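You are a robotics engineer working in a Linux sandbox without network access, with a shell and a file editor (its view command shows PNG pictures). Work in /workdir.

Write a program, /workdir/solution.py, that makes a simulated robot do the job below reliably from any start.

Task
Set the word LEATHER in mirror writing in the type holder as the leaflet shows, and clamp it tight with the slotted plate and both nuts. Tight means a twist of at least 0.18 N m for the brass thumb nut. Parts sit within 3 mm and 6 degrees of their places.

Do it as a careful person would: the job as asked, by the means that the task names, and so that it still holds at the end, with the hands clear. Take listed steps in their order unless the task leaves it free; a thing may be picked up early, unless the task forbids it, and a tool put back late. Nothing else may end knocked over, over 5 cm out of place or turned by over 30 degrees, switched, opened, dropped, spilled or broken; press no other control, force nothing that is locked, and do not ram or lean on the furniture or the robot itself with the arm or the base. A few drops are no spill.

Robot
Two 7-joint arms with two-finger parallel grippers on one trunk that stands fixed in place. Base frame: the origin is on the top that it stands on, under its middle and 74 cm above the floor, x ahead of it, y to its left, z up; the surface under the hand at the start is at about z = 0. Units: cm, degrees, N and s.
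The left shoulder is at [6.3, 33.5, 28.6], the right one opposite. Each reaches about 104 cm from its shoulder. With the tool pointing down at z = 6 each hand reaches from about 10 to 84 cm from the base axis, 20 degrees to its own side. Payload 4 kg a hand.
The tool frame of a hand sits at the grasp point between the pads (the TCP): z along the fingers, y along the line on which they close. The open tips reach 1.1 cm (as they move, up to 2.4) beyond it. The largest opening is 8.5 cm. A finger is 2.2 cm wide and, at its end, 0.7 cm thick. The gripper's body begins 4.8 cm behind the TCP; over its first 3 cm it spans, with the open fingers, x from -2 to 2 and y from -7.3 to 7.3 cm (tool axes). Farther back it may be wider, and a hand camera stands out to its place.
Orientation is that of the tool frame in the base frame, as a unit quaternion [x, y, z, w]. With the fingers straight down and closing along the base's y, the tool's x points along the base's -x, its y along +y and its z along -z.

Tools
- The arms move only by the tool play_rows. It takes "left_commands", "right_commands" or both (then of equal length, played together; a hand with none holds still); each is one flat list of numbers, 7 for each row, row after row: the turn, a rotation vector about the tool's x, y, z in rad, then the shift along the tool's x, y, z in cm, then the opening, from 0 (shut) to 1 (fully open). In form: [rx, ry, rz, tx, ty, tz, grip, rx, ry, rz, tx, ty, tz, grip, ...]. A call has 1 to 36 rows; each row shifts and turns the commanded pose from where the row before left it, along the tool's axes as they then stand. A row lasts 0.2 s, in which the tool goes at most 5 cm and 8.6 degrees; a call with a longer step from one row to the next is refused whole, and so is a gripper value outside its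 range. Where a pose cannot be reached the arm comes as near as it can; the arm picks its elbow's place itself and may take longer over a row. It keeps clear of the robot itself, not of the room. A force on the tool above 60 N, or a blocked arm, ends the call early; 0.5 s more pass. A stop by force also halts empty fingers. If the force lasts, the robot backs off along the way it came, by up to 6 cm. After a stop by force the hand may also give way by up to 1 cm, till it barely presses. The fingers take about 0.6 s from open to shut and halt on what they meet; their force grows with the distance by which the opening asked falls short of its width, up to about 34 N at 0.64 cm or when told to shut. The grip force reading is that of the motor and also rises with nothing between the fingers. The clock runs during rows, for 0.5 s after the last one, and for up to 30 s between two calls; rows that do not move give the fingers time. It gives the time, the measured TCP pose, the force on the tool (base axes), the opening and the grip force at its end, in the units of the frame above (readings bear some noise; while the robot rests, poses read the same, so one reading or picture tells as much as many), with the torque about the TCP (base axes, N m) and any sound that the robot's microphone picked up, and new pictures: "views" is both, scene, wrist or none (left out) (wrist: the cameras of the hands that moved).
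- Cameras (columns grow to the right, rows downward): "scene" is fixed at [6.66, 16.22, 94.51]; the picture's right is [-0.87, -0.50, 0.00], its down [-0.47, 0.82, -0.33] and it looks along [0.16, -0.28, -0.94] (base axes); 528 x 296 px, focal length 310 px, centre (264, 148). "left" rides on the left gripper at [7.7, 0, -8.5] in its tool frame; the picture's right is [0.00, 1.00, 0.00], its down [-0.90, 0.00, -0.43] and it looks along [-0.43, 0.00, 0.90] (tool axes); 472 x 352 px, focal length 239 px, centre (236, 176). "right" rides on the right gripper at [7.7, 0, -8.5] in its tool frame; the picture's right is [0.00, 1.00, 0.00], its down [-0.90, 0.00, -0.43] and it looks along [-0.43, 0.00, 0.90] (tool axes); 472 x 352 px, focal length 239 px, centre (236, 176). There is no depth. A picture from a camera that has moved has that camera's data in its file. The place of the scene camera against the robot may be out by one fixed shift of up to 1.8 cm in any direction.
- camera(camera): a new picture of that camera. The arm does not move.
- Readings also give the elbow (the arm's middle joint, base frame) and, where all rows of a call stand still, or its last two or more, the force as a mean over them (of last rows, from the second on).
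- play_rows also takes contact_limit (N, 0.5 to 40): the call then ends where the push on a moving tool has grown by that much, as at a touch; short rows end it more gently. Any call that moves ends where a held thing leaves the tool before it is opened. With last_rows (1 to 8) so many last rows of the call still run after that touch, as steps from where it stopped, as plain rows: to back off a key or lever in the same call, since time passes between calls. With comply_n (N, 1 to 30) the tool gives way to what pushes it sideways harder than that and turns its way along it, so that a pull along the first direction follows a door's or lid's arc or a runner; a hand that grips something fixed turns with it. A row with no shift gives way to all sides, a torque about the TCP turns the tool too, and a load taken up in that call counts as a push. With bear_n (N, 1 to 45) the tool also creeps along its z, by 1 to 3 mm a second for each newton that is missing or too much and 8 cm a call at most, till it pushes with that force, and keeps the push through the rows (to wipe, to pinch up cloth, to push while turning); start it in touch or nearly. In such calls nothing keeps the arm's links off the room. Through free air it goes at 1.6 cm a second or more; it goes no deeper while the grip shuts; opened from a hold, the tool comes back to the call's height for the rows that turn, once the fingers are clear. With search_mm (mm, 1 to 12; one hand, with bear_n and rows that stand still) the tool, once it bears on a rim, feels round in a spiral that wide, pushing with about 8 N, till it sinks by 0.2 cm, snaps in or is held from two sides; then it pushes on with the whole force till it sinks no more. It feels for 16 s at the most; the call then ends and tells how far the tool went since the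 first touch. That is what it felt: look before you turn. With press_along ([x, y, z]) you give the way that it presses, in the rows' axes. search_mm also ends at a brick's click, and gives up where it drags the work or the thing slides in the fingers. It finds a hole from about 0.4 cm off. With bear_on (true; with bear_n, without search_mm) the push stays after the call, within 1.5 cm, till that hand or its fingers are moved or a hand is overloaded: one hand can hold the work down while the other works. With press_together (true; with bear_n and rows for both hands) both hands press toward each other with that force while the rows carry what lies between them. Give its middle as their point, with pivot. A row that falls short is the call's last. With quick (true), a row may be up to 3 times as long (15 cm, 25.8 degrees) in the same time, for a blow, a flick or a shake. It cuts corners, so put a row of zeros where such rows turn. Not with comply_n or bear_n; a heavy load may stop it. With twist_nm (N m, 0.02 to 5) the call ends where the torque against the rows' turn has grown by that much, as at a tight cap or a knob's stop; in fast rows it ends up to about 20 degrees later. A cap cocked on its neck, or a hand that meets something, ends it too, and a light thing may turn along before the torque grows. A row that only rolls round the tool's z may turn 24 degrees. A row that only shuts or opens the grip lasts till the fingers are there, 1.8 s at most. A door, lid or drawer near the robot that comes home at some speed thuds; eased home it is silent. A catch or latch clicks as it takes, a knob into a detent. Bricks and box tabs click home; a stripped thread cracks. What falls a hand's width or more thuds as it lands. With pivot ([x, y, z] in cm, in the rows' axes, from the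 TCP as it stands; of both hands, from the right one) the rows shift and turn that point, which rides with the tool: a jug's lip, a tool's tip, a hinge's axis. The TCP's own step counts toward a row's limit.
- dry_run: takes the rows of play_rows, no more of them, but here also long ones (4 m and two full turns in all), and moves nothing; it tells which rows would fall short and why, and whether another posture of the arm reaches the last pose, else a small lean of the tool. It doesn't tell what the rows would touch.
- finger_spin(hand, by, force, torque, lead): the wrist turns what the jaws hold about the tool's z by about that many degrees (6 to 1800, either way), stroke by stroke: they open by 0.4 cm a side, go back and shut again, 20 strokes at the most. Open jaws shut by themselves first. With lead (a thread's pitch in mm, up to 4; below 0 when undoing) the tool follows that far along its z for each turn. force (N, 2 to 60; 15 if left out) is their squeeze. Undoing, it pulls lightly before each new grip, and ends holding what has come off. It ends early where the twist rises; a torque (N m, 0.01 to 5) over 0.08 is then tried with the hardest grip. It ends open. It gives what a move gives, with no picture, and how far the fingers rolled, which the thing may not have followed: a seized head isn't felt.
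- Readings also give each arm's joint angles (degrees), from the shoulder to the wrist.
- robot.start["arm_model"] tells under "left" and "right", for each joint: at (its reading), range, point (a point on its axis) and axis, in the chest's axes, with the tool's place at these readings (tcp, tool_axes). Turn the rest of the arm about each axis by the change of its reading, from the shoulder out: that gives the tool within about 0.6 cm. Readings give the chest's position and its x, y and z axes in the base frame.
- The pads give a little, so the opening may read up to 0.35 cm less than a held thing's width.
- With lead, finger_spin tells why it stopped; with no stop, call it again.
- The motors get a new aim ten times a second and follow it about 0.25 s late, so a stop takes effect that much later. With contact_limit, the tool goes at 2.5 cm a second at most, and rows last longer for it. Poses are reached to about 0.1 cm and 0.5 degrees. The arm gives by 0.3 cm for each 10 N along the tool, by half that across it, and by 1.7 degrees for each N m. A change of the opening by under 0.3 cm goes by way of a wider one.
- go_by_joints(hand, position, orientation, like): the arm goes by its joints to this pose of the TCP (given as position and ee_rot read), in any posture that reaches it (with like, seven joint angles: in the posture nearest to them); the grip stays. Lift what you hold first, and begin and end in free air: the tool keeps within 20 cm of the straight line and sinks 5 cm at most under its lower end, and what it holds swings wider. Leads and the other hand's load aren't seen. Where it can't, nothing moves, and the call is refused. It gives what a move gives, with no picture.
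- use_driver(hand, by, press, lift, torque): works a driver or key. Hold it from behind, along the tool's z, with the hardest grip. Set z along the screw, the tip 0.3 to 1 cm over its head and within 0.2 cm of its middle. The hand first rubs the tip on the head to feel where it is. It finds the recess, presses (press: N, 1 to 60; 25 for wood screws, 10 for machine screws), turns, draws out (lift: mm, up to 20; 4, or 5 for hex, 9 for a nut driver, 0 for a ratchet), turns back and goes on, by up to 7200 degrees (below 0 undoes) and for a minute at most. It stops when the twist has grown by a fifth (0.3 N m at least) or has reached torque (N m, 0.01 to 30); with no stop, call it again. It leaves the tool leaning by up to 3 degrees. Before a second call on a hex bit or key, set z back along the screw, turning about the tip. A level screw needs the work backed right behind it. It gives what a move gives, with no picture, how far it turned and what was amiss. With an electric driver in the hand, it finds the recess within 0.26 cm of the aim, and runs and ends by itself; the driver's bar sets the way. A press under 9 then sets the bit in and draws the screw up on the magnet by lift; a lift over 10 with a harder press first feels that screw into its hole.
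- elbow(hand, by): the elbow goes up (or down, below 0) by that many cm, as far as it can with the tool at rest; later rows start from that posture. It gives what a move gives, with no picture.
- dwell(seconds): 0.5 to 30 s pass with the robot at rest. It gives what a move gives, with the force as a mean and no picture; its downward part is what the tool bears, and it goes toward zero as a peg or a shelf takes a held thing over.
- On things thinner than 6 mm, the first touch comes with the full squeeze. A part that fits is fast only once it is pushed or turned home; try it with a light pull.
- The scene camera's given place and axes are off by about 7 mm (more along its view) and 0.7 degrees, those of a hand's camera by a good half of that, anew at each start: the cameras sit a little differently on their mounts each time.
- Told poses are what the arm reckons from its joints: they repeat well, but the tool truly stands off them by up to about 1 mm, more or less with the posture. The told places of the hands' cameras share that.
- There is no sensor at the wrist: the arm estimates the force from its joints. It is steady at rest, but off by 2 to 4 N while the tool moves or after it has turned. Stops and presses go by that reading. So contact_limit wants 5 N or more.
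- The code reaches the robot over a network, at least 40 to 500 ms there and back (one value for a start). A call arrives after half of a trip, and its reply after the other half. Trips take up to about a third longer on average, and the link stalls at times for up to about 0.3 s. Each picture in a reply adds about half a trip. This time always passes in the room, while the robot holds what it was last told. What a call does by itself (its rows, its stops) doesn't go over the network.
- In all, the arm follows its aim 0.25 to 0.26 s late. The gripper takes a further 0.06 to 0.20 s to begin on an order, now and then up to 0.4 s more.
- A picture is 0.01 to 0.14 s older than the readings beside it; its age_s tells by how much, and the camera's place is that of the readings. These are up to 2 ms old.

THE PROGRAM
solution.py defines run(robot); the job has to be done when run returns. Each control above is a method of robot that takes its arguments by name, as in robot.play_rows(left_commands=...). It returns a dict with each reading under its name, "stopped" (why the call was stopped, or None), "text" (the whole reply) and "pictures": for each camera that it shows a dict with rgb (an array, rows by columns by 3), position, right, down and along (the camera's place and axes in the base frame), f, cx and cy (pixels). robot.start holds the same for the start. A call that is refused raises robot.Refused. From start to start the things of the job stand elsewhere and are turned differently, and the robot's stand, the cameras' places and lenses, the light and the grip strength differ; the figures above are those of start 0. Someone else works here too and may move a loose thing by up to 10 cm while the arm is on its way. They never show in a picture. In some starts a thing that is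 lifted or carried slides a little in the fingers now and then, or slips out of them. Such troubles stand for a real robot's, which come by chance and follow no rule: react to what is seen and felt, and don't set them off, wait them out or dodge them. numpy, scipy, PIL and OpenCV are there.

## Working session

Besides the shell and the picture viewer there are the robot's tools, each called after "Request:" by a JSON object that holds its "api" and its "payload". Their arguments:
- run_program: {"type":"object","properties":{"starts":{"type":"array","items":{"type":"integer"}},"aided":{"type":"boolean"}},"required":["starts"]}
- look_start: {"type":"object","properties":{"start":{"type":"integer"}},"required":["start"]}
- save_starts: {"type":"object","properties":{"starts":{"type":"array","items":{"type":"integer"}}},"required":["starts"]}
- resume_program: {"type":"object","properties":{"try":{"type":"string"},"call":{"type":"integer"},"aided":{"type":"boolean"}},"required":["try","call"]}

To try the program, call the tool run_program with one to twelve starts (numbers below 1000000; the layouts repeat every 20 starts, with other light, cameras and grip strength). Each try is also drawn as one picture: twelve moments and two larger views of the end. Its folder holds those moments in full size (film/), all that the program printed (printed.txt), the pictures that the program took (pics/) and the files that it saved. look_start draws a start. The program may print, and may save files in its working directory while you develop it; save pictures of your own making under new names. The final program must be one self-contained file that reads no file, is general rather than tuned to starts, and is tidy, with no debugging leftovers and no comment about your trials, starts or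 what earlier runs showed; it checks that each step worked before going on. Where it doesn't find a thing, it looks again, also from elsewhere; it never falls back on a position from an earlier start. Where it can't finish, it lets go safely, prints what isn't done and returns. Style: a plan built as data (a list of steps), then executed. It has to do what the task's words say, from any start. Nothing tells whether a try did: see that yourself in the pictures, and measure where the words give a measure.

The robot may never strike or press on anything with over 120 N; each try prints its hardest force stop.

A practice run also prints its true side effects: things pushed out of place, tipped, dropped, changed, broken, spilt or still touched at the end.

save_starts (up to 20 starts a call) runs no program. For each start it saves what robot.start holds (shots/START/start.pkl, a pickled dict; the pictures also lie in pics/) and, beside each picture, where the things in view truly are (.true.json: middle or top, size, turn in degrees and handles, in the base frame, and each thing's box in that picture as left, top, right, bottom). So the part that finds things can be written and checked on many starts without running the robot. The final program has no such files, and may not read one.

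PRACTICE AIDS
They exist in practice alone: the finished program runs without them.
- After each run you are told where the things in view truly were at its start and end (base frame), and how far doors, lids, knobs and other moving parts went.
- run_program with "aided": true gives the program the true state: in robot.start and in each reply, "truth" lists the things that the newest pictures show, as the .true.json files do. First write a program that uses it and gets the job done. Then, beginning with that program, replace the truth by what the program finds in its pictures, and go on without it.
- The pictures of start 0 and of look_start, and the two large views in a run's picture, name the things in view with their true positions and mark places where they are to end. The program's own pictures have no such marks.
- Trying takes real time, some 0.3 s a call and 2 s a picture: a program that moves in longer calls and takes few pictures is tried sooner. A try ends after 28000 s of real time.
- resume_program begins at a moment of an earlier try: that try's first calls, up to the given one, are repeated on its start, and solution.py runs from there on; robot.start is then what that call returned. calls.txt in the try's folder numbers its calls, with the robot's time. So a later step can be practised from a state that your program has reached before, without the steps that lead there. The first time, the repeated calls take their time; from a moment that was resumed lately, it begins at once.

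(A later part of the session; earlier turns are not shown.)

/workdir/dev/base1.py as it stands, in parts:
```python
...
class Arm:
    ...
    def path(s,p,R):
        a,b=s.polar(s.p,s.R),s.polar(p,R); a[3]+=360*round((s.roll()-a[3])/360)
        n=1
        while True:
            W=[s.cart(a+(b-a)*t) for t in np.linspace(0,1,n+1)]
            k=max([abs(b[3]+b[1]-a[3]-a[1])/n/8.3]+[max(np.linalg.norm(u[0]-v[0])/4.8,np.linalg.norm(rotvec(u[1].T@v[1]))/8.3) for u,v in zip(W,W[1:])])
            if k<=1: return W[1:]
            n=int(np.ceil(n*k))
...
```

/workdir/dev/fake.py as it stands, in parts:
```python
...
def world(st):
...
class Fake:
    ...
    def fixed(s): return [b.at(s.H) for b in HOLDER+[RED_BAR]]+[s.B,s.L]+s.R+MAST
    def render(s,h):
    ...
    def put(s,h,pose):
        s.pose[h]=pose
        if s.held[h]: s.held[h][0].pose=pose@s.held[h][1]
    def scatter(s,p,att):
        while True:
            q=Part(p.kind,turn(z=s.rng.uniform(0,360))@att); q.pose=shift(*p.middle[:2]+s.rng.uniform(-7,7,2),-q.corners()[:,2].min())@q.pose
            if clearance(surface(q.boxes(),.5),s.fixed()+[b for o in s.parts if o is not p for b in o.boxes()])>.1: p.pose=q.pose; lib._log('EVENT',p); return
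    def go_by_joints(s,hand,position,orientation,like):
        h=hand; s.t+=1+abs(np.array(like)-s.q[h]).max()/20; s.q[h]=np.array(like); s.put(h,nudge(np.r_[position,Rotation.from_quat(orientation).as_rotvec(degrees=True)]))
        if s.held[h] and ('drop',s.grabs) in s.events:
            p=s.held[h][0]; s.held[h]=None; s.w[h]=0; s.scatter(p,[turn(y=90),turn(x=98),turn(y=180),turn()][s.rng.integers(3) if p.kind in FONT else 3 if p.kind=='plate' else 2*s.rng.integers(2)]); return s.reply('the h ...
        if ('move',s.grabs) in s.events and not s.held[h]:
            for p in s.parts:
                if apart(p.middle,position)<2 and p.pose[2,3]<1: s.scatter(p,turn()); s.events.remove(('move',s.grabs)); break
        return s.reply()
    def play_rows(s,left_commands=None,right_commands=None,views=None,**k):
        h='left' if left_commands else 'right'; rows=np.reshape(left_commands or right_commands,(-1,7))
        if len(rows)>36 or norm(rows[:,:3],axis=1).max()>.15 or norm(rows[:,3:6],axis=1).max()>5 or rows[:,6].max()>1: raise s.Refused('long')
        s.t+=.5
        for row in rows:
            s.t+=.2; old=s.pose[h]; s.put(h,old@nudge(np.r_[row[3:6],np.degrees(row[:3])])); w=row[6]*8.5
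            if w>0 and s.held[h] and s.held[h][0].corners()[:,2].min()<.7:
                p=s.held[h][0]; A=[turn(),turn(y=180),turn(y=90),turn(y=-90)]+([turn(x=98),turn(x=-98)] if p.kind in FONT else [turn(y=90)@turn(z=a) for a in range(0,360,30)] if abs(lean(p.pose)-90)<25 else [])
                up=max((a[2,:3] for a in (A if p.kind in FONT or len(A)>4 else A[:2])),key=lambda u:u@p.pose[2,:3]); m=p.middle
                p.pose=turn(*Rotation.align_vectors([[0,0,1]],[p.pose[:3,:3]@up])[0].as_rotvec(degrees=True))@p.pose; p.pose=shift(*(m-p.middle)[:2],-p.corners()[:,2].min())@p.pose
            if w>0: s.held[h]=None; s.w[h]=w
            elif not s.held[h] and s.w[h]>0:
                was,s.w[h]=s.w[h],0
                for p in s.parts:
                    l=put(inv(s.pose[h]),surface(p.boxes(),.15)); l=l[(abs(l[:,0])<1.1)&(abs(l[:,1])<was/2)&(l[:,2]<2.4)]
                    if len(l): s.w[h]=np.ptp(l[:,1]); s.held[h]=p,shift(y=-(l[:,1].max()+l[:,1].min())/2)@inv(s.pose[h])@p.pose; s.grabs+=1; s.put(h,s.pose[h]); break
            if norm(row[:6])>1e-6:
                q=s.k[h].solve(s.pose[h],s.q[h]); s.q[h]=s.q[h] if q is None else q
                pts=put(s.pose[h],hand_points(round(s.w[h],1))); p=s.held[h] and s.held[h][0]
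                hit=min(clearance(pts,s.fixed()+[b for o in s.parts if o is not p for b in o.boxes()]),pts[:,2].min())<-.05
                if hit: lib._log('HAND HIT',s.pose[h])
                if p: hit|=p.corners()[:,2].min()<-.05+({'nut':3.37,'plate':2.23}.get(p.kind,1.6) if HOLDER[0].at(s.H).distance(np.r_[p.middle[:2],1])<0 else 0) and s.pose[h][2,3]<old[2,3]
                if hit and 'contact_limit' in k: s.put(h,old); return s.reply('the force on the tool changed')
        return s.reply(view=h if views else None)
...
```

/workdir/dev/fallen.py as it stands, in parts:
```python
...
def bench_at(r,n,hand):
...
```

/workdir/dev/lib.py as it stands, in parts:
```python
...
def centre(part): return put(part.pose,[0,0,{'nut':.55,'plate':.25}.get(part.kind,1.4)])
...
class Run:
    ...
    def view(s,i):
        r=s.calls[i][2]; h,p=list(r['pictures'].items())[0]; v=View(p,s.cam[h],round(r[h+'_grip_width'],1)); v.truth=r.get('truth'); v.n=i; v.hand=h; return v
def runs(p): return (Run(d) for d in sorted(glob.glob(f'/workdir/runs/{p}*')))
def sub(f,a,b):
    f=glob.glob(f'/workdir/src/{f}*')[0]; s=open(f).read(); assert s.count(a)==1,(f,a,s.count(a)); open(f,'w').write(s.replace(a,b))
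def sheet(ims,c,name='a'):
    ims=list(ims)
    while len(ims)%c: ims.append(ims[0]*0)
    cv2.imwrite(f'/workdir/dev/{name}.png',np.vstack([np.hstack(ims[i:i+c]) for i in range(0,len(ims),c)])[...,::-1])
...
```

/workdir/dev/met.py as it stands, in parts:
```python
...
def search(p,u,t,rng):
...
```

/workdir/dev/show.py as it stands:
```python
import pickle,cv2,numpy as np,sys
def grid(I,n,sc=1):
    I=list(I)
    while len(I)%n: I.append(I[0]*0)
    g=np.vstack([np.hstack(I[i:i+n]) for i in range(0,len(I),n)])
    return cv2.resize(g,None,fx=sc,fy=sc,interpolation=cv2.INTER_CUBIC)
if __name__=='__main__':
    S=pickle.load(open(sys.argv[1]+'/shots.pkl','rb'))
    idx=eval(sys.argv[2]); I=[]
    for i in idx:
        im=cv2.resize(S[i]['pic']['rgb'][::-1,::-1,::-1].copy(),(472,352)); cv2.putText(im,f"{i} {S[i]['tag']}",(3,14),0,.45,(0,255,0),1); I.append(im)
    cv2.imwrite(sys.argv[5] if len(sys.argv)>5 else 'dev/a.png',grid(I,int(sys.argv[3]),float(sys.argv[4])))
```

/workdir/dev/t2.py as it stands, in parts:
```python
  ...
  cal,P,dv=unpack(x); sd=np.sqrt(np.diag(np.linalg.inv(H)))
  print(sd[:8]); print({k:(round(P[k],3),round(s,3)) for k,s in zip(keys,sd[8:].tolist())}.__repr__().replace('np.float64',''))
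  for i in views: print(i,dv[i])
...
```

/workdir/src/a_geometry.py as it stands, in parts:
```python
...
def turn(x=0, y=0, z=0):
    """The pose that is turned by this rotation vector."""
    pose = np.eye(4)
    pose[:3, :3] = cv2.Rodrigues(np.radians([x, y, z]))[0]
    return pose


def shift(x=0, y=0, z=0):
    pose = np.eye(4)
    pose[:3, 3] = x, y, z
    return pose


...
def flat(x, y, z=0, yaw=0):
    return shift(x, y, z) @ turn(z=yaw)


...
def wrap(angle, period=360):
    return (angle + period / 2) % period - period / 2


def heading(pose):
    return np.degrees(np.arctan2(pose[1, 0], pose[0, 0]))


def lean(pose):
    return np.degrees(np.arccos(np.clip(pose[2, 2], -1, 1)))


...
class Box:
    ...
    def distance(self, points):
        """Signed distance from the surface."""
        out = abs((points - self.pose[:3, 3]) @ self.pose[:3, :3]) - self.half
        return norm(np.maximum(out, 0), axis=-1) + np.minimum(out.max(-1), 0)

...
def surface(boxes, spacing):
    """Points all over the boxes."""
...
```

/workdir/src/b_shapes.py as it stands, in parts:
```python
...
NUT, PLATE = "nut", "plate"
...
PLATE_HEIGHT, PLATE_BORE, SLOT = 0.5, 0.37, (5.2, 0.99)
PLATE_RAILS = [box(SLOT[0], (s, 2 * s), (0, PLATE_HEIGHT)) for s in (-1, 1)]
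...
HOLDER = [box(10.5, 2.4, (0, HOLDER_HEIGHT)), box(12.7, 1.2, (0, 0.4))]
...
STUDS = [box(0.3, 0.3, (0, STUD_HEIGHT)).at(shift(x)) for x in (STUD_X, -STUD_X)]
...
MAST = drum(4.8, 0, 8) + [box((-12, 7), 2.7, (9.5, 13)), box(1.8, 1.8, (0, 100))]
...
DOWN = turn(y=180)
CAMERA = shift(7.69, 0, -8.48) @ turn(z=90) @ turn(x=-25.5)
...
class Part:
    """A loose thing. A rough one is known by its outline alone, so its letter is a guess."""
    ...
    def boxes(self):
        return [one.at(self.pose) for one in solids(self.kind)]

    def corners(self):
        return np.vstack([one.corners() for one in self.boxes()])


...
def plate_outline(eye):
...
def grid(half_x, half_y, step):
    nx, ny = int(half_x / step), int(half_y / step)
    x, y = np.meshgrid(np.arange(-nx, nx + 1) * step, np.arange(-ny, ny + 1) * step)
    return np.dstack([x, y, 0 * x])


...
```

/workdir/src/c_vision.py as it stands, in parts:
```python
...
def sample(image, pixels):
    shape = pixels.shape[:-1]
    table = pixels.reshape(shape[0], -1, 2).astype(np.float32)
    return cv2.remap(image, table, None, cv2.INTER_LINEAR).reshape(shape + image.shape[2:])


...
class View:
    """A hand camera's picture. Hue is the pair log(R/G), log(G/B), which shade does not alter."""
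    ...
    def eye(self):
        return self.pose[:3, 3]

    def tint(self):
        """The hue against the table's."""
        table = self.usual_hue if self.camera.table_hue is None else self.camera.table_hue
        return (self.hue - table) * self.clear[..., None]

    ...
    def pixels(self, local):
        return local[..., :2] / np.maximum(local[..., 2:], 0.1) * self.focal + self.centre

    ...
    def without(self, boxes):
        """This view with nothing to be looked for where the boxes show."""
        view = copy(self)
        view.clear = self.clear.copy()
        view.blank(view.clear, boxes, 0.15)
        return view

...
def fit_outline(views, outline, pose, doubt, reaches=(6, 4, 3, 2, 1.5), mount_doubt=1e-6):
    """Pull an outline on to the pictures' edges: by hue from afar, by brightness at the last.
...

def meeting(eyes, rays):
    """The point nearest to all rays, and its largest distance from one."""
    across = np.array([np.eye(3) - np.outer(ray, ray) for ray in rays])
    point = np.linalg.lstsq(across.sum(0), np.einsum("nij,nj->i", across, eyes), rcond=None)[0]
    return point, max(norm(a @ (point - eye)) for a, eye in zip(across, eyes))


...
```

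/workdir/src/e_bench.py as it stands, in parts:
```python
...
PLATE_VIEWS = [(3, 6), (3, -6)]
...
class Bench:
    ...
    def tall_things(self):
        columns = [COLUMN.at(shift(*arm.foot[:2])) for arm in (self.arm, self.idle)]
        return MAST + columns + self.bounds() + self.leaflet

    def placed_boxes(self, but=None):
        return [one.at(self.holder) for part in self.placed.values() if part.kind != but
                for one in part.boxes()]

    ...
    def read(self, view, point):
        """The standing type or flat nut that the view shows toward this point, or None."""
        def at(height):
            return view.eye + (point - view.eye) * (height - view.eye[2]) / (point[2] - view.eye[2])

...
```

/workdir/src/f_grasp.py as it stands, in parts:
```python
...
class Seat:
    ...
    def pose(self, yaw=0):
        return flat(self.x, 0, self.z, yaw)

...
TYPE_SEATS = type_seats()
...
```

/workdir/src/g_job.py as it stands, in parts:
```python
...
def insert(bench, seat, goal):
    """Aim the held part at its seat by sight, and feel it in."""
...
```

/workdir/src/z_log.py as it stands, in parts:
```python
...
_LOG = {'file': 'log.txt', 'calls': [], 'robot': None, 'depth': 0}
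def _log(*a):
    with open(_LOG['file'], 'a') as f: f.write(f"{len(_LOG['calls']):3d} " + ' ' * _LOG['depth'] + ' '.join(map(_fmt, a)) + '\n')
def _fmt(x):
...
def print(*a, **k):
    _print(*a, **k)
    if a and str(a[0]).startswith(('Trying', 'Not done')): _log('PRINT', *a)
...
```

```bash
cd /workdir/dev; cat > /tmp/t.py <<'E'
s=open('fake.py').read()
s=s.replace("""    def scatter(s,p,att):
""","""    def rest_plate(s,p,xy,yaw):
        from scipy.optimize import linprog
        g=grid(10,2,.25).reshape(-1,3); g=g[~(abs(g[:,:2])<SLOT).all(1)]; F=flat(*xy,0,yaw); P=put(F,g); h=np.zeros(len(g))
        for b in s.fixed()[:4]+s.R+[b.at(s.H) for b in STUDS]+[b for o in s.parts if o is not p for b in o.boxes()]:
            h=np.maximum(h,(b.distance(P+(0,0,b.pose[2,3]))<0)*b.corners()[:,2].max())
        a,bx,by=linprog([1,s.rng.normal(0,.01),s.rng.normal(0,.01)],-np.c_[g[:,2]+1,g[:,:2]],-h,bounds=(None,None)).x
        p.pose=F@shift(z=a)@turn(y=-np.degrees(np.arctan(bx)))@turn(x=np.degrees(np.arctan(by))); lib._log('EVENT',p,round(bx,2),round(by,2))
    def scatter(s,p,att):
        if p.kind=='plate':
            u=s.rng.uniform(); return s.rest_plate(p,(u*p.middle+(1-u)*s.was[:3,3])[:2]+s.rng.uniform(-1,1,2),heading(s.was)+u*wrap(heading(p.pose)-heading(s.was)))
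""")
s=s.replace("s.grabs+=1;","s.grabs+=1; s.was=p.pose;")
s=s.replace("if w>0 and s.held[h] and s.held[h][0].corners()","if w>0 and s.held[h] and s.held[h][0].kind!='plate' and s.held[h][0].corners()")
s=s.replace("if s.held[h] and ('drop',s.grabs) in s.events:\n","if s.held[h] and (('drop',s.grabs) in s.events or ('drop',s.held[h][0].kind) in s.events):\n            s.events=[e for e in s.events if e!=('drop',s.held[h][0].kind)]\n")
s=s.replace("""l=put(inv(s.pose[h]),surface(p.boxes(),.15)); l=l""","""l=put(inv(s.pose[h]),surface(p.boxes() if p.kind!='plate' else [b.at(p.pose) for b in PLATE_RAILS],.15)); l=l""")
s=s.replace("s.fixed()+[b for o in s.parts if o is not p for b in o.boxes()]),pts","s.fixed()+[b for o in s.parts if o is not p for b in (o.boxes() if o.kind!='plate' else [b.at(o.pose) for b in PLATE_RAILS])]),pts")
open('fake.py','w').write(s)
E
python /tmp/t.py; (timeout 560 python fake.py "range(0,10)" "[('drop','plate')]" > /tmp/o0 2>&1 & timeout 560 python fake.py "range(10,20)" "[('drop','plate')]" > /tmp/o1 2>&1; wait); cat /tmp/o0 /tmp/o1 | grep -v "slipped\|LEATHER" | uniq -c | cut -c1-140; for s in $(seq 0 19); do grep "EVENT" /tmp/fake$s.txt | sed "s/^/$s /"; done
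```

```text
      1 == 0
      5 Trying to lay on the slotted plate: no plate is to be seen
      1 Not done: lay on the slotted plate; start the right nut; start the left nut; tighten the left nut; tighten the right nut; try the le
      1 sim 733 real 40 calls 330 pics 105 grabs 8 hits 0
      1 == 1
      5 Trying to lay on the slotted plate: no plate is to be seen
      1 Not done: lay on the slotted plate; start the right nut; start the left nut; tighten the left nut; tighten the right nut; try the le
      1 sim 744 real 42 calls 355 pics 108 grabs 9 hits 0
      1 == 2
      5 Trying to lay on the slotted plate: no plate is to be seen
      1 Not done: lay on the slotted plate; start the right nut; start the left nut; tighten the left nut; tighten the right nut; try the le
      1 sim 796 real 57 calls 365 pics 114 grabs 10 hits 0
      1 == 3
      5 Trying to lay on the slotted plate: no plate is to be seen
      1 Not done: lay on the slotted plate; start the right nut; start the left nut; tighten the left nut; tighten the right nut; try the le
      1 sim 732 real 43 calls 342 pics 109 grabs 9 hits 0
      1 == 4
      5 Trying to lay on the slotted plate: no plate is to be seen
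      1 Not done: lay on the slotted plate; start the right nut; start the left nut; tighten the left nut; tighten the right nut; try the le
      1 sim 757 real 46 calls 349 pics 115 grabs 9 hits 0
      1 == 5
      5 Trying to lay on the slotted plate: no plate is to be seen
      1 Not done: lay on the slotted plate; start the right nut; start the left nut; tighten the left nut; tighten the right nut; try the le
      1 sim 720 real 44 calls 331 pics 108 grabs 8 hits 0
      1 == 6
      1 sim 1063 real 33 calls 452 pics 113 grabs 13 hits 2
      1 == 7
      5 Trying to lay on the slotted plate: no plate is to be seen
      1 Not done: lay on the slotted plate; start the right nut; start the left nut; tighten the left nut; tighten the right nut; try the le
      1 sim 773 real 48 calls 351 pics 119 grabs 8 hits 0
      1 == 8
      5 Trying to lay on the slotted plate: no plate is to be seen
      1 Not done: lay on the slotted plate; start the right nut; start the left nut; tighten the left nut; tighten the right nut; try the le
      1 sim 745 real 43 calls 343 pics 107 grabs 9 hits 0
      1 == 9
      1 sim 972 real 31 calls 422 pics 110 grabs 12 hits 1
      1 == 10
      1 Trying to lay on the slotted plate: no plate is to be seen
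      1 sim 1121 real 39 calls 445 pics 123 grabs 11 hits 0
      1 == 11
      5 Trying to lay on the slotted plate: the plate is no longer where it was
      1 Not done: lay on the slotted plate; start the right nut; start the left nut; tighten the left nut; tighten the right nut; try the le
      1 sim 562 real 28 calls 321 pics 92 grabs 9 hits 0
      1 == 12
      1 Trying to set the H type: the fingers did not close on the H
      5 Trying to lay on the slotted plate: no plate is to be seen
      1 Not done: lay on the slotted plate; start the right nut; start the left nut; tighten the left nut; tighten the right nut; try the le
      1 sim 885 real 49 calls 419 pics 119 grabs 13 hits 0
      1 == 13
      5 Trying to lay on the slotted plate: no plate is to be seen
      1 Not done: lay on the slotted plate; start the right nut; start the left nut; tighten the left nut; tighten the right nut; try the le
      1 sim 742 real 53 calls 323 pics 105 grabs 8 hits 0
      1 == 14
      5 Trying to lay on the slotted plate: the plate is no longer where it was
      1 Not done: lay on the slotted plate; start the right nut; start the left nut; tighten the left nut; tighten the right nut; try the le
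      1 sim 633 real 33 calls 346 pics 102 grabs 9 hits 0
      1 == 15
      5 Trying to lay on the slotted plate: no plate is to be seen
      1 Not done: lay on the slotted plate; start the right nut; start the left nut; tighten the left nut; tighten the right nut; try the le
      1 sim 775 real 46 calls 356 pics 119 grabs 8 hits 0
      1 == 16
      1 sim 1035 real 30 calls 419 pics 109 grabs 11 hits 1
      1 == 17
      5 Trying to lay on the slotted plate: no plate is to be seen
      1 Not done: lay on the slotted plate; start the right nut; start the left nut; tighten the left nut; tighten the right nut; try the le
      1 sim 808 real 45 calls 358 pics 112 grabs 9 hits 0
      1 == 18
      1 Trying to set the R type: the left arm has no clear way
      5 Trying to lay on the slotted plate: no plate is to be seen
      1 Not done: lay on the slotted plate; start the right nut; start the left nut; tighten the left nut; tighten the right nut; try the le
      1 sim 927 real 52 calls 400 pics 115 grabs 11 hits 0
      1 == 19
      5 Trying to lay on the slotted plate: no plate is to be seen
      1 Not done: lay on the slotted plate; start the right nut; start the left nut; tighten the left nut; tighten the right nut; try the le
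      1 sim 759 real 47 calls 353 pics 112 grabs 9 hits 0
0 252  EVENT plate<25.51 7.74 4.27 y73.2 t26.3> -0.24 0.42
1 277  EVENT plate<29.98 7.09 4.36 y77.7 t4.3> -0.03 0.07
2 281  EVENT plate<31.72 4.12 3.54 y-70.2 t39.7> -0.09 -0.82
3 252  EVENT plate<31.55 7.61 3.78 y74.5 t39.3> -0.22 0.77
4 255  EVENT plate<31.43 -2.97 3.59 y-78.0 t47.0> -0.15 -1.05
5 247  EVENT plate<25.20 -0.49 3.81 y86.7 t34.8> -0.04 0.69
6 264  EVENT plate<22.67 12.59 1.14 y25.3 t6.5> 0.11 -0.00
7 253  EVENT plate<22.41 12.10 3.01 y-52.1 t32.1> -0.08 -0.62
8 263  EVENT plate<29.45 5.09 4.12 y-86.5 t35.2> 0.11 0.69
9 259  EVENT plate<27.68 22.08 0.90 y49.6 t5.1> 0.09 -0.00
10 258  EVENT plate<35.80 14.19 2.77 y38.2 t12.8> -0.23 -0.00
11 257  EVENT plate<31.55 21.39 1.40 y-40.4 t21.8> -0.00 0.40
12 339  EVENT plate<31.25 5.97 3.89 y80.1 t46.7> -0.18 1.03
13 245  EVENT plate<29.96 17.95 1.83 y25.5 t23.2> 0.10 -0.41
14 266  EVENT plate<33.92 14.20 1.82 y-51.1 t22.3> -0.00 -0.41
15 250  EVENT plate<28.61 13.79 3.11 y-51.7 t26.3> 0.17 -0.46
16 251  EVENT plate<29.88 20.96 1.80 y-10.9> -0.00 -0.00
17 280  EVENT plate<19.21 6.79 3.90 y83.6 t37.7> -0.01 -0.77
18 322  EVENT plate<20.63 5.76 4.10 y-85.0 t41.6> 0.01 -0.89
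19 275  EVENT plate<30.85 8.10 4.08 y70.5 t34.0> -0.29 0.58
```

```bash
cd /workdir/dev; cat > /tmp/t.py <<'E'
import sys; sys.path.insert(0,'/workdir/dev')
from lib import *
import re
ims=[]
for r in runs('015_start1[23][2379]'):
    a=b=None
    for l in r.log:
        m=re.search(r'settled +\[V(\d+) V(\d+)\] plate',l)
        if m: a=a or m; b=m
    for i in(a[1],a[2],b[1],b[2]): ims.append(cv2.resize(r.view(int(i)).rgb.astype(np.uint8),None,fx=.75,fy=.75,interpolation=cv2.INTER_AREA)[:200])
sheet(ims,4)
E
python /tmp/t.py
```

```text
(no output)
```

View /workdir/dev/a.png

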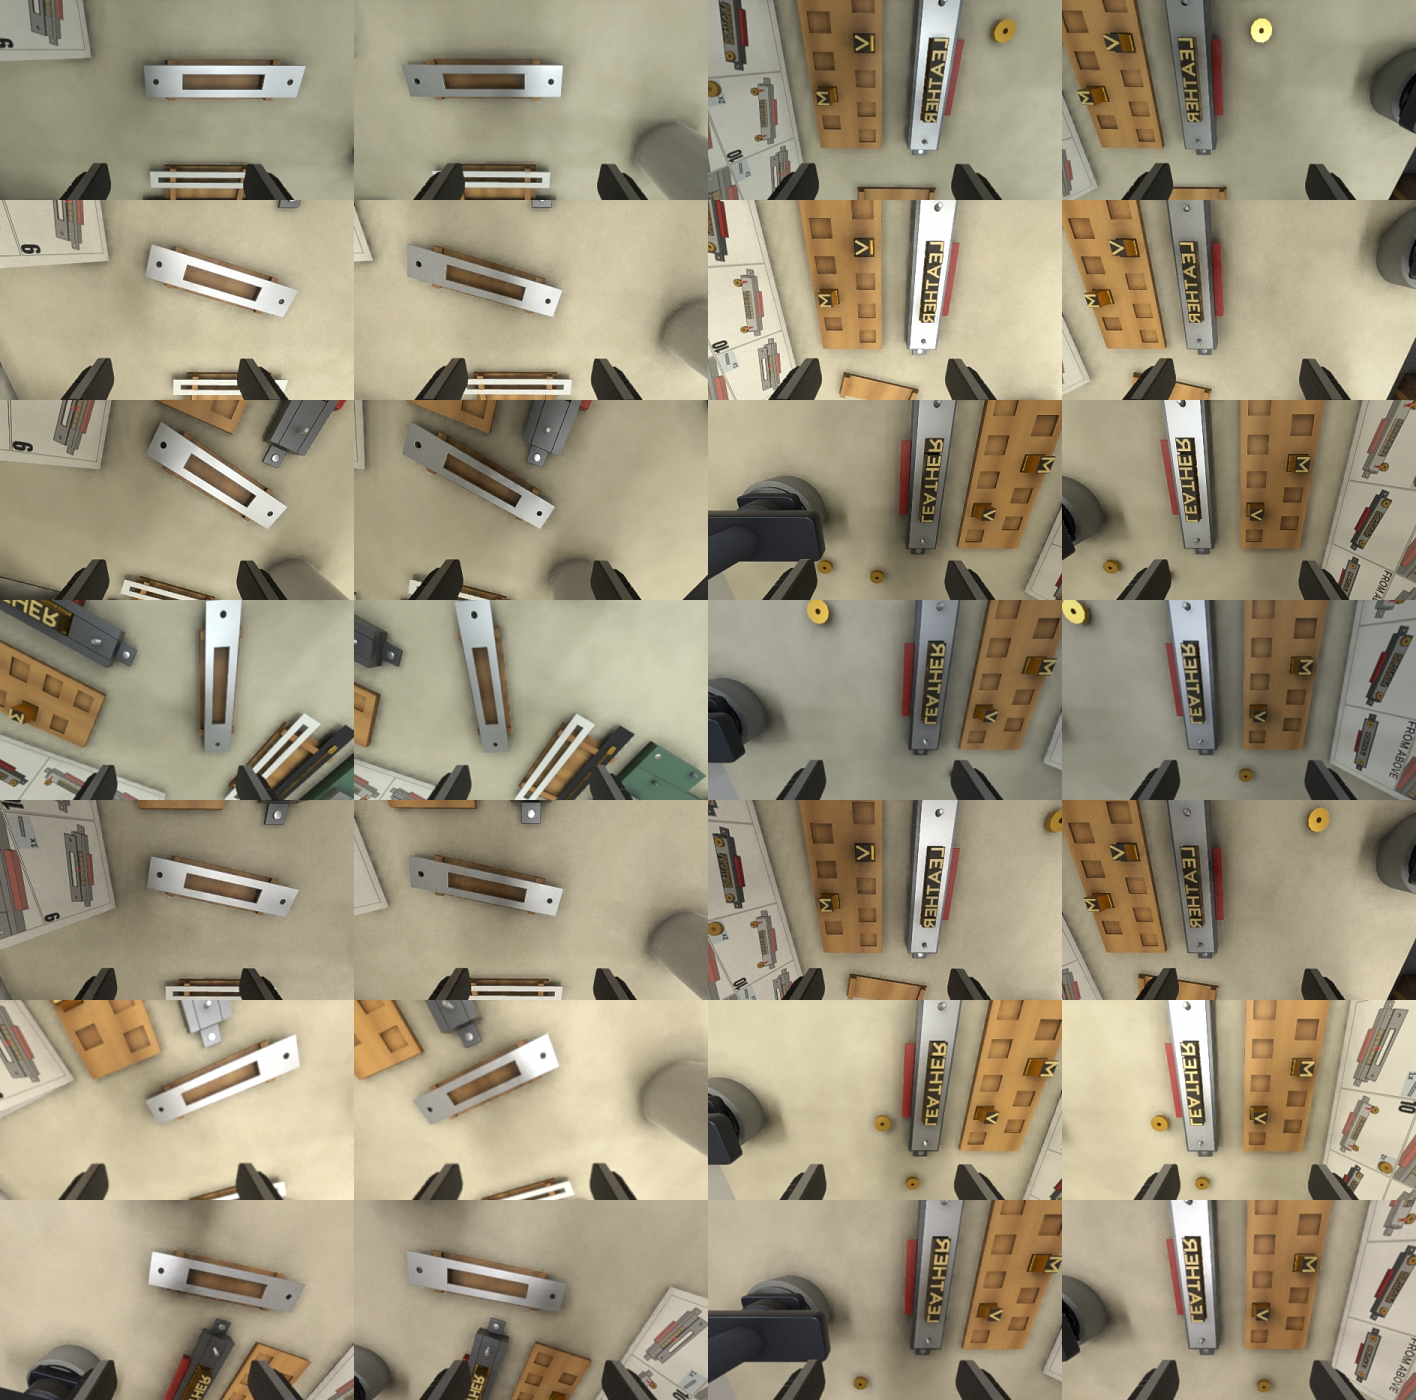

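```bash
cd /workdir/dev; cat > /tmp/t.py <<'E'
import sys; sys.path.insert(0,'/workdir/dev')
from lib import *
from fallen import bench_at
import re
for r in runs('015'):
    seen=set(); out=[]
    for l in r.log:
        m=re.search(r'(\d+) +settled +\[V(\d+) V(\d+)\] plate.*-> plate<(\S+) (\S+) (\S+) y(\S+?)[ >]',l)
        if not m or m[2] in seen: continue
        seen.add(m[2]); V=[r.view(int(m[i])) for i in(2,3)]; b=bench_at(r,int(m[1])-1,V[0].hand); P=flat(*[float(m[i]) for i in(4,5,6,7)])
        sh=[fit_outline(W,plate_outline,P,(.5,.5,.5,8,4,4),(2.5,2.5,2,1.5)) for W in([v.without(b.placed_boxes(PLATE)) for v in V],V)]
        pts=put(P,[(x,y,.5) for x in np.arange(-9,9.1,1) for y in(-1.5,1.5)]); t=np.vstack([v.at(v.tint(),pts)[v.at(v.clear,pts)>.99] for v in V])
        out.append(f'{sh[0][1]:.2f}/{sh[1][1]:.2f} lean {lean(sh[1][0]):.1f} red {np.percentile(t[:,0],(10,90))} yel {np.percentile(t[:,1],(10,50,90))}')
    print(r.name,*out)
E
python /tmp/t.py
```

```text
122 0.96/0.96 lean 1.3 red [-0.06 -0.04] yel [-0.17 -0.16 -0.13] 0.78/0.77 lean 4.2 red [-0.06 -0.03] yel [-0.16 -0.13 -0.11]
123 0.92/0.92 lean 0.5 red [-0.06 -0.04] yel [-0.16 -0.14 -0.11] 0.90/0.80 lean 4.2 red [-0.05 -0.03] yel [-0.17 -0.14 -0.11]
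124 0.96/0.96 lean 1.7 red [-0.06 -0.04] yel [-0.17 -0.15 -0.11] 0.84/0.79 lean 1.0 red [-0.05 -0.03] yel [-0.16 -0.13 -0.1 ]
126 0.90/0.90 lean 0.6 red [-0.06 -0.05] yel [-0.16 -0.14 -0.11] 0.75/0.72 lean 0.8 red [-0.05 -0.04] yel [-0.17 -0.15 -0.1 ]
127 0.96/0.96 lean 3.6 red [-0.07 -0.05] yel [-0.18 -0.16 -0.12] 0.73/0.65 lean 1.5 red [-0.07 -0.03] yel [-0.18 -0.15 -0.1 ] 0.72/0.67 lean 1.2 red [-0.07 -0.03] yel [-0.18 -0.15 -0.1 ]
128 0.96/0.96 lean 0.1 red [-0.05 -0.04] yel [-0.18 -0.15 -0.11] 0.79/0.71 lean 0.9 red [-0.05 -0.02] yel [-0.17 -0.13 -0.1 ]
129 0.91/0.91 lean 0.9 red [-0.06 -0.04] yel [-0.16 -0.14 -0.11] 0.77/0.74 lean 0.4 red [-0.06 -0.02] yel [-0.16 -0.14 -0.09]
131 0.92/0.92 lean 1.3 red [-0.05 -0.03] yel [-0.15 -0.14 -0.11] 0.74/0.72 lean 1.3 red [-0.05 -0.03] yel [-0.15 -0.13 -0.09]
132 0.92/0.92 lean 1.0 red [-0.06 -0.04] yel [-0.16 -0.14 -0.12] 0.74/0.75 lean 1.1 red [-0.06 -0.03] yel [-0.16 -0.14 -0.1 ] 0.78/0.77 lean 1.1 red [-0.06 -0.03] yel [-0.16 -0.14 -0.11]
133 0.95/0.95 lean 3.1 red [-0.06 -0.04] yel [-0.17 -0.14 -0.12] 0.73/0.74 lean 0.9 red [-0.06 -0.02] yel [-0.19 -0.14 -0.08]
137 0.97/0.97 lean 1.5 red [-0.06 -0.04] yel [-0.16 -0.14 -0.12] 0.75/0.74 lean 0.7 red [-0.06 -0.02] yel [-0.16 -0.14 -0.1 ]
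138 0.92/0.92 lean 2.1 red [-0.07 -0.04] yel [-0.17 -0.16 -0.12] 0.74/0.70 lean 0.7 red [-0.08 -0.03] yel [-0.19 -0.15 -0.11]
```

```bash
cd /workdir/dev; cat > /tmp/t.py <<'E'
import sys; sys.path.insert(0,'/workdir/dev')
from lib import *
sub('c_','''def meeting(''','''def find_sloping_plate(views, centre, known):
    """The plate near this point that covers the steel which the known boxes do not, or None.

    Poses, as x, y, z, yaw, slope and roll, are drawn at random and bred from the best ones.
    """
    face = grid(9.8, 1.6, 0.53).reshape(-1, 3) + (0, 0, PLATE_HEIGHT / 2)
    face = face[(abs(face[:, :2]) > np.add(SLOT, 0.2)).any(1)]
    rim = plate_outline(np.array([0, 0, 30.0]))[::2, :3]
    images = []
    for view in views:
        steel = np.clip((-0.075 - view.tint()[..., 1]) / 0.04, -1, view.without(known).clear)
        edge = np.hypot(*np.gradient(cv2.GaussianBlur(np.log(view.light + 8), (0, 0), 1.5)))
        images.append((cv2.blur(steel * view.clear, (5, 5)), np.minimum(edge * 12, 1) * view.clear))

    def poses(states):
        poses = np.tile(np.eye(4), (len(states), 1, 1))
        poses[:, :3, :3] = Rotation.from_euler("ZYX", states[:, 3:], degrees=True).as_matrix()
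        poses[:, :3, 3] = states[:, :3]
        return poses

    def worth(states):
        total = 0
        for view, (steel, edge) in zip(views, images):
            local = inv(view.pose) @ poses(states)
            axes, places = local[:, :3, :3], local[:, :3, 3]
            steel, edge = (sample(image, view.pixels(points @ axes.mT + places[:, None])).mean(1)
                           for image, points in ((steel, face), (edge, rim)))
            total += steel * abs((axes[..., 2] * places).sum(1)) / (view.eye[2] - states[:, 2]) + edge / 2
        return total

    chance, spread, fits = np.random.default_rng(0), np.array([11, 11, 2, 90, 15, 50]), []
    for _ in range(6):
        states = (*centre[:2], 2.5, 0, 0, 0) + chance.uniform(-1, 1, (4000, 6)) * spread
        for scale in np.geomspace(1, 0.06, 16):
            best = states[np.argsort(-worth(states))[:30]]
            steps = chance.normal(0, scale, (20, 30, 6)) * (1, 1, 0.7, 7, 5, 14)
            states = np.vstack([best, *(best + steps)])
        fits.append(fit_outline(views, plate_outline, poses(best)[0], (0.5, 0.5, 0.5, 10, 4, 4),
                                (2.5, 2.5, 2.5, 2, 1.5)))
    pose, share = max(fits, key=itemgetter(1))
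    DBG.append([f[1] for f in fits])
    return Part(PLATE, pose, 0.0) if share > 0.55 else None


DBG = []


def meeting(''')
E
python /tmp/t.py; cat > t24.py <<'E'
from fake import *
ims=[]
for st in eval(sys.argv[1]):
    f=Fake(st); lib._LOG.update(file='/tmp/x.txt',calls=[])
    f.parts=[p for p in f.parts if p.kind in('M','V','nut','plate')]+[Part(s.kind,f.H@s.pose()) for s in TYPE_SEATS]
    p=next(p for p in f.parts if p.kind=='plate'); f.was=p.pose; p.pose=f.H@turn(z=180*(st%2)); f.scatter(p,None)
    cam=f.k['left'].camera; cam.mount=f.mount['left']; cam.seat=CAMERA; V=[]; c=p.middle+f.rng.uniform(-4,4,3); yaw=f.rng.uniform(90,270)
    for x,y in PLATE_VIEWS+[(10,0),(-6,0)]:
        f.pose['left']=flat(*c[:2],17,yaw)@DOWN@shift(-x,-y); V.append(View(f.render('left'),cam,8.5))
    cam.table_hue=np.log((193/186,186/163))
    t=time.time(); q=find_sloping_plate(V,c,[b.at(f.H) for b in HOLDER+STUDS]+MAST+[f.L])
    e=q and inv(p.pose)@q.pose
    print(st,lib._fmt(p),np.array(DBG[-1]),q and (e[:3,3],round(lean(e),1),round(wrap(heading(e),180),1)),round(time.time()-t,1),flush=True)
E
python t24.py "range(10)" > /tmp/o0 2>&1 & python t24.py "range(10,20)" > /tmp/o1 2>&1; wait; cat /tmp/o0 /tmp/o1 | sed 's/np.float64//g'
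```

```text
0 plate<24.40 10.28 4.13 y-54.3 t9.5> [0.97 0.97 0.97 0.97 0.97 0.97] (array([-0.,  0.,  0.]), (0.2), (-0.0)) 2.9
1 plate<35.55 18.00 2.94 y27.8 t29.7> [1. 1. 1. 1. 1. 1.] (array([-0.  ,  0.01, -0.01]), (0.1), (-0.0)) 2.9
2 plate<31.99 8.52 2.76 y-53.9 t30.1> [0.99 0.99 1.   0.99 0.99 0.99] (array([-0.  ,  0.01, -0.01]), (0.1), (0.1)) 2.9
3 plate<34.27 15.53 2.13 y32.0 t1.9> [0.95 0.95 0.95 0.95 0.95 0.95] (array([ 0.,  0., -0.]), (0.1), (0.0)) 2.9
4 plate<30.02 -3.71 4.30 y-77.8> [0.99 0.99 0.99 0.99 0.99 0.99] (array([ 0., -0., -0.]), (0.2), (0.0)) 2.9
5 plate<25.78 1.96 4.08 y77.2 t40.3> [0.99 0.99 0.99 0.99 0.99 0.99] (array([ 0., -0., -0.]), (0.0), (0.0)) 2.9
6 plate<22.37 14.83 1.80 y-8.3> [0.98 0.98 0.98 0.98 0.99 0.98] (array([-0.,  0.,  0.]), (0.1), (-0.0)) 3.0
7 plate<22.78 10.04 3.53 y54.5 t21.4> [0.99 0.99 0.99 0.99 0.99 0.99] (array([ 0., -0., -0.]), (0.1), (-0.0)) 2.8
8 plate<32.91 10.90 2.93 y-57.7 t32.3> [0.99 0.99 0.99 0.99 0.99 0.99] (array([-0.,  0., -0.]), (0.0), (0.0)) 2.8
9 plate<26.88 26.26 1.80 y38.3> [0.96 0.96 0.96 0.96 0.96 0.96] (array([-0.  ,  0.  ,  0.01]), (0.1), (0.0)) 2.9
10 plate<36.47 18.37 1.57 y-24.2 t3.5> [0.98 0.98 0.98 0.98 0.98 0.98] (array([ 0., -0., -0.]), (0.2), (-0.0)) 2.9
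11 plate<30.87 13.28 2.95 y47.4 t22.2> [1. 1. 1. 1. 1. 1.] (array([-0.  ,  0.  , -0.01]), (0.0), (0.0)) 2.8
12 plate<32.32 12.50 2.77 y-61.8 t32.5> [0.99 0.99 0.99 0.99 0.99 0.99] (array([ 0.,  0., -0.]), (0.0), (0.0)) 3.0
13 plate<31.09 10.65 3.77 y62.8 t24.8> [0.97 0.97 0.97 0.97 0.97 0.97] (array([ 0., -0., -0.]), (0.1), (0.0)) 2.9
14 plate<33.78 12.24 1.82 y-59.2 t22.3> [0.98 0.98 0.98 0.98 0.98 0.98] (array([-0.  ,  0.01, -0.01]), (0.1), (-0.0)) 2.9
15 plate<30.19 7.57 4.30 y74.1> [0.98 0.98 0.98 0.98 0.98 0.98] (array([ 0.,  0., -0.]), (0.2), (0.0)) 2.9
16 plate<31.59 18.62 1.80 y-21.9> [0.98 0.98 0.98 0.98 0.98 0.98] (array([-0.,  0.,  0.]), (0.1), (0.0)) 3.0
17 plate<19.61 5.76 4.13 y82.1 t12.2> [0.98 0.98 0.98 0.98 0.98 0.98] (array([ 0.,  0., -0.]), (0.0), (0.0)) 2.9
18 plate<23.47 18.43 1.51 y-39.7 t2.9> [0.98 0.98 0.98 0.98 0.98 0.98] (array([0., 0., 0.]), (0.1), (0.0)) 3.1
19 plate<33.99 23.18 1.80 y11.0> [0.97 0.97 0.97 0.97 0.98 0.97] (array([ 0.,  0., -0.]), (0.0), (0.0)) 2.9
```

```bash
cd /workdir/dev; cat > t25.py <<'E'
from lib import *
from fallen import bench_at
from fake import world
import re
rng=np.random.default_rng(0)
for r in runs(sys.argv[1]):
    seen=set(); out=[]; L=world(int(r.name))[3]
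    for l in r.log:
        m=re.search(r'(\d+) +settled +\[V(\d+) V(\d+)\] plate.*-> plate<(\S+) (\S+) (\S+) y(\S+?)[ >]',l)
        if not m or m[2] in seen: continue
        seen.add(m[2]); V=[r.view(int(m[i])) for i in(2,3)]; b=bench_at(r,int(m[1])-1,V[0].hand); b.leaflet=[L]; P=flat(*[float(m[i]) for i in(4,5,6,7)])
        q=find_sloping_plate(V,P[:3,3]+rng.uniform(-6,6,3),[x.at(b.holder) for x in HOLDER+STUDS]+b.tall_things()); e=q and inv(P)@q.pose
        print(r.name,P[2,3],np.array(DBG[-1]),q and (e[:3,3],round(lean(e),1),round(wrap(heading(e),180),1)))
E
python t25.py 015_start12 > /tmp/o0 2>&1 & python t25.py 015_start13 > /tmp/o1 2>&1; wait; cat /tmp/o0 /tmp/o1 | sed 's/np.float64//g'
```

```text
122 1.34 [0.96 0.96 0.96 0.96 0.96 0.96] (array([ 0.  , -0.01,  0.  ]), (1.1), (-0.0))
122 2.39 [0.76 0.39 0.62 0.62 0.6  0.63] (array([ 0.02, -0.04, -0.1 ]), (1.0), (-0.3))
123 1.37 [0.9  0.91 0.91 0.9  0.9  0.9 ] (array([ 0.  , -0.01,  0.  ]), (0.9), (0.0))
123 2.61 [0.73 0.75 0.43 0.43 0.79 0.56] (array([-0.02,  0.05, -0.17]), (4.5), (0.3))
124 1.34 [0.96 0.96 0.96 0.96 0.96 0.96] (array([ 0.  ,  0.  , -0.03]), (1.4), (0.0))
124 2.29 [0.38 0.64 0.4  0.8  0.37 0.58] (array([ 0.02, -0.01,  0.01]), (1.0), (0.0))
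126 1.34 [0.9 0.9 0.9 0.9 0.9 0.9] (array([ 0.,  0., -0.]), (0.6), (0.0))
126 2.24 [0.41 0.58 0.4  0.72 0.55 0.72] (array([0.  , 0.  , 0.01]), (0.9), (0.0))
127 1.33 [0.97 0.97 0.97 0.98 0.96 0.96] (array([ 0.  ,  0.01, -0.02]), (2.2), (0.0))
127 2.31 [0.64 0.64 0.65 0.58 0.58 0.64] (array([-0.02,  0.  ,  0.05]), (1.1), (0.0))
127 2.27 [0.62 0.66 0.78 0.67 0.67 0.67] (array([0.04, 0.07, 0.27]), (5.0), (-0.2))
128 1.36 [0.96 0.96 0.96 0.96 0.96 0.96] (array([ 0., -0., -0.]), (0.2), (-0.0))
128 2.41 [0.72 0.72 0.69 0.69 0.59 0.44] (array([-0.05, -0.03, -0.12]), (0.9), (-0.2))
129 1.39 [0.91 0.9  0.91 0.91 0.91 0.91] (array([-0.,  0., -0.]), (1.0), (0.0))
129 2.3 [0.67 0.37 0.7  0.34 0.69 0.69] (array([ 0.  , -0.04,  0.17]), (4.3), (-0.3))
131 1.29 [0.92 0.93 0.93 0.92 0.92 0.92] (array([0.  , 0.01, 0.  ]), (1.1), (-0.0))
131 2.25 [0.46 0.45 0.75 0.43 0.75 0.74] (array([-0.01, -0.07,  0.26]), (5.9), (-0.1))
132 1.35 [0.92 0.92 0.92 0.92 0.92 0.92] (array([0., 0., 0.]), (0.8), (0.0))
132 2.27 [0.75 0.75 0.67 0.75 0.41 0.76] (array([0.01, 0.02, 0.07]), (2.1), (0.1))
132 2.36 [0.68 0.77 0.59 0.58 0.75 0.75] (array([-0.01,  0.03, -0.11]), (1.2), (-0.3))
133 1.34 [0.95 0.95 0.94 0.95 0.95 0.95] (array([-0.  , -0.01, -0.01]), (2.9), (-0.1))
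133 2.3 [0.42 0.68 0.69 0.69 0.69 0.39] (array([-0.01, -0.07,  0.32]), (6.7), (-0.1))
137 1.36 [0.97 0.97 0.97 0.97 0.97 0.97] (array([ 0.  ,  0.01, -0.  ]), (1.3), (0.0))
137 2.3 [0.61 0.73 0.76 0.73 0.77 0.72] (array([-0.05, -0.06,  0.29]), (6.4), (-0.1))
138 1.26 [0.92 0.92 0.92 0.92 0.92 0.92] (array([ 0.  ,  0.01, -0.  ]), (1.8), (0.0))
138 2.27 [0.71 0.58 0.56 0.69 0.69 0.63] (array([-0.01, -0.07,  0.27]), (6.1), (-0.1))
```

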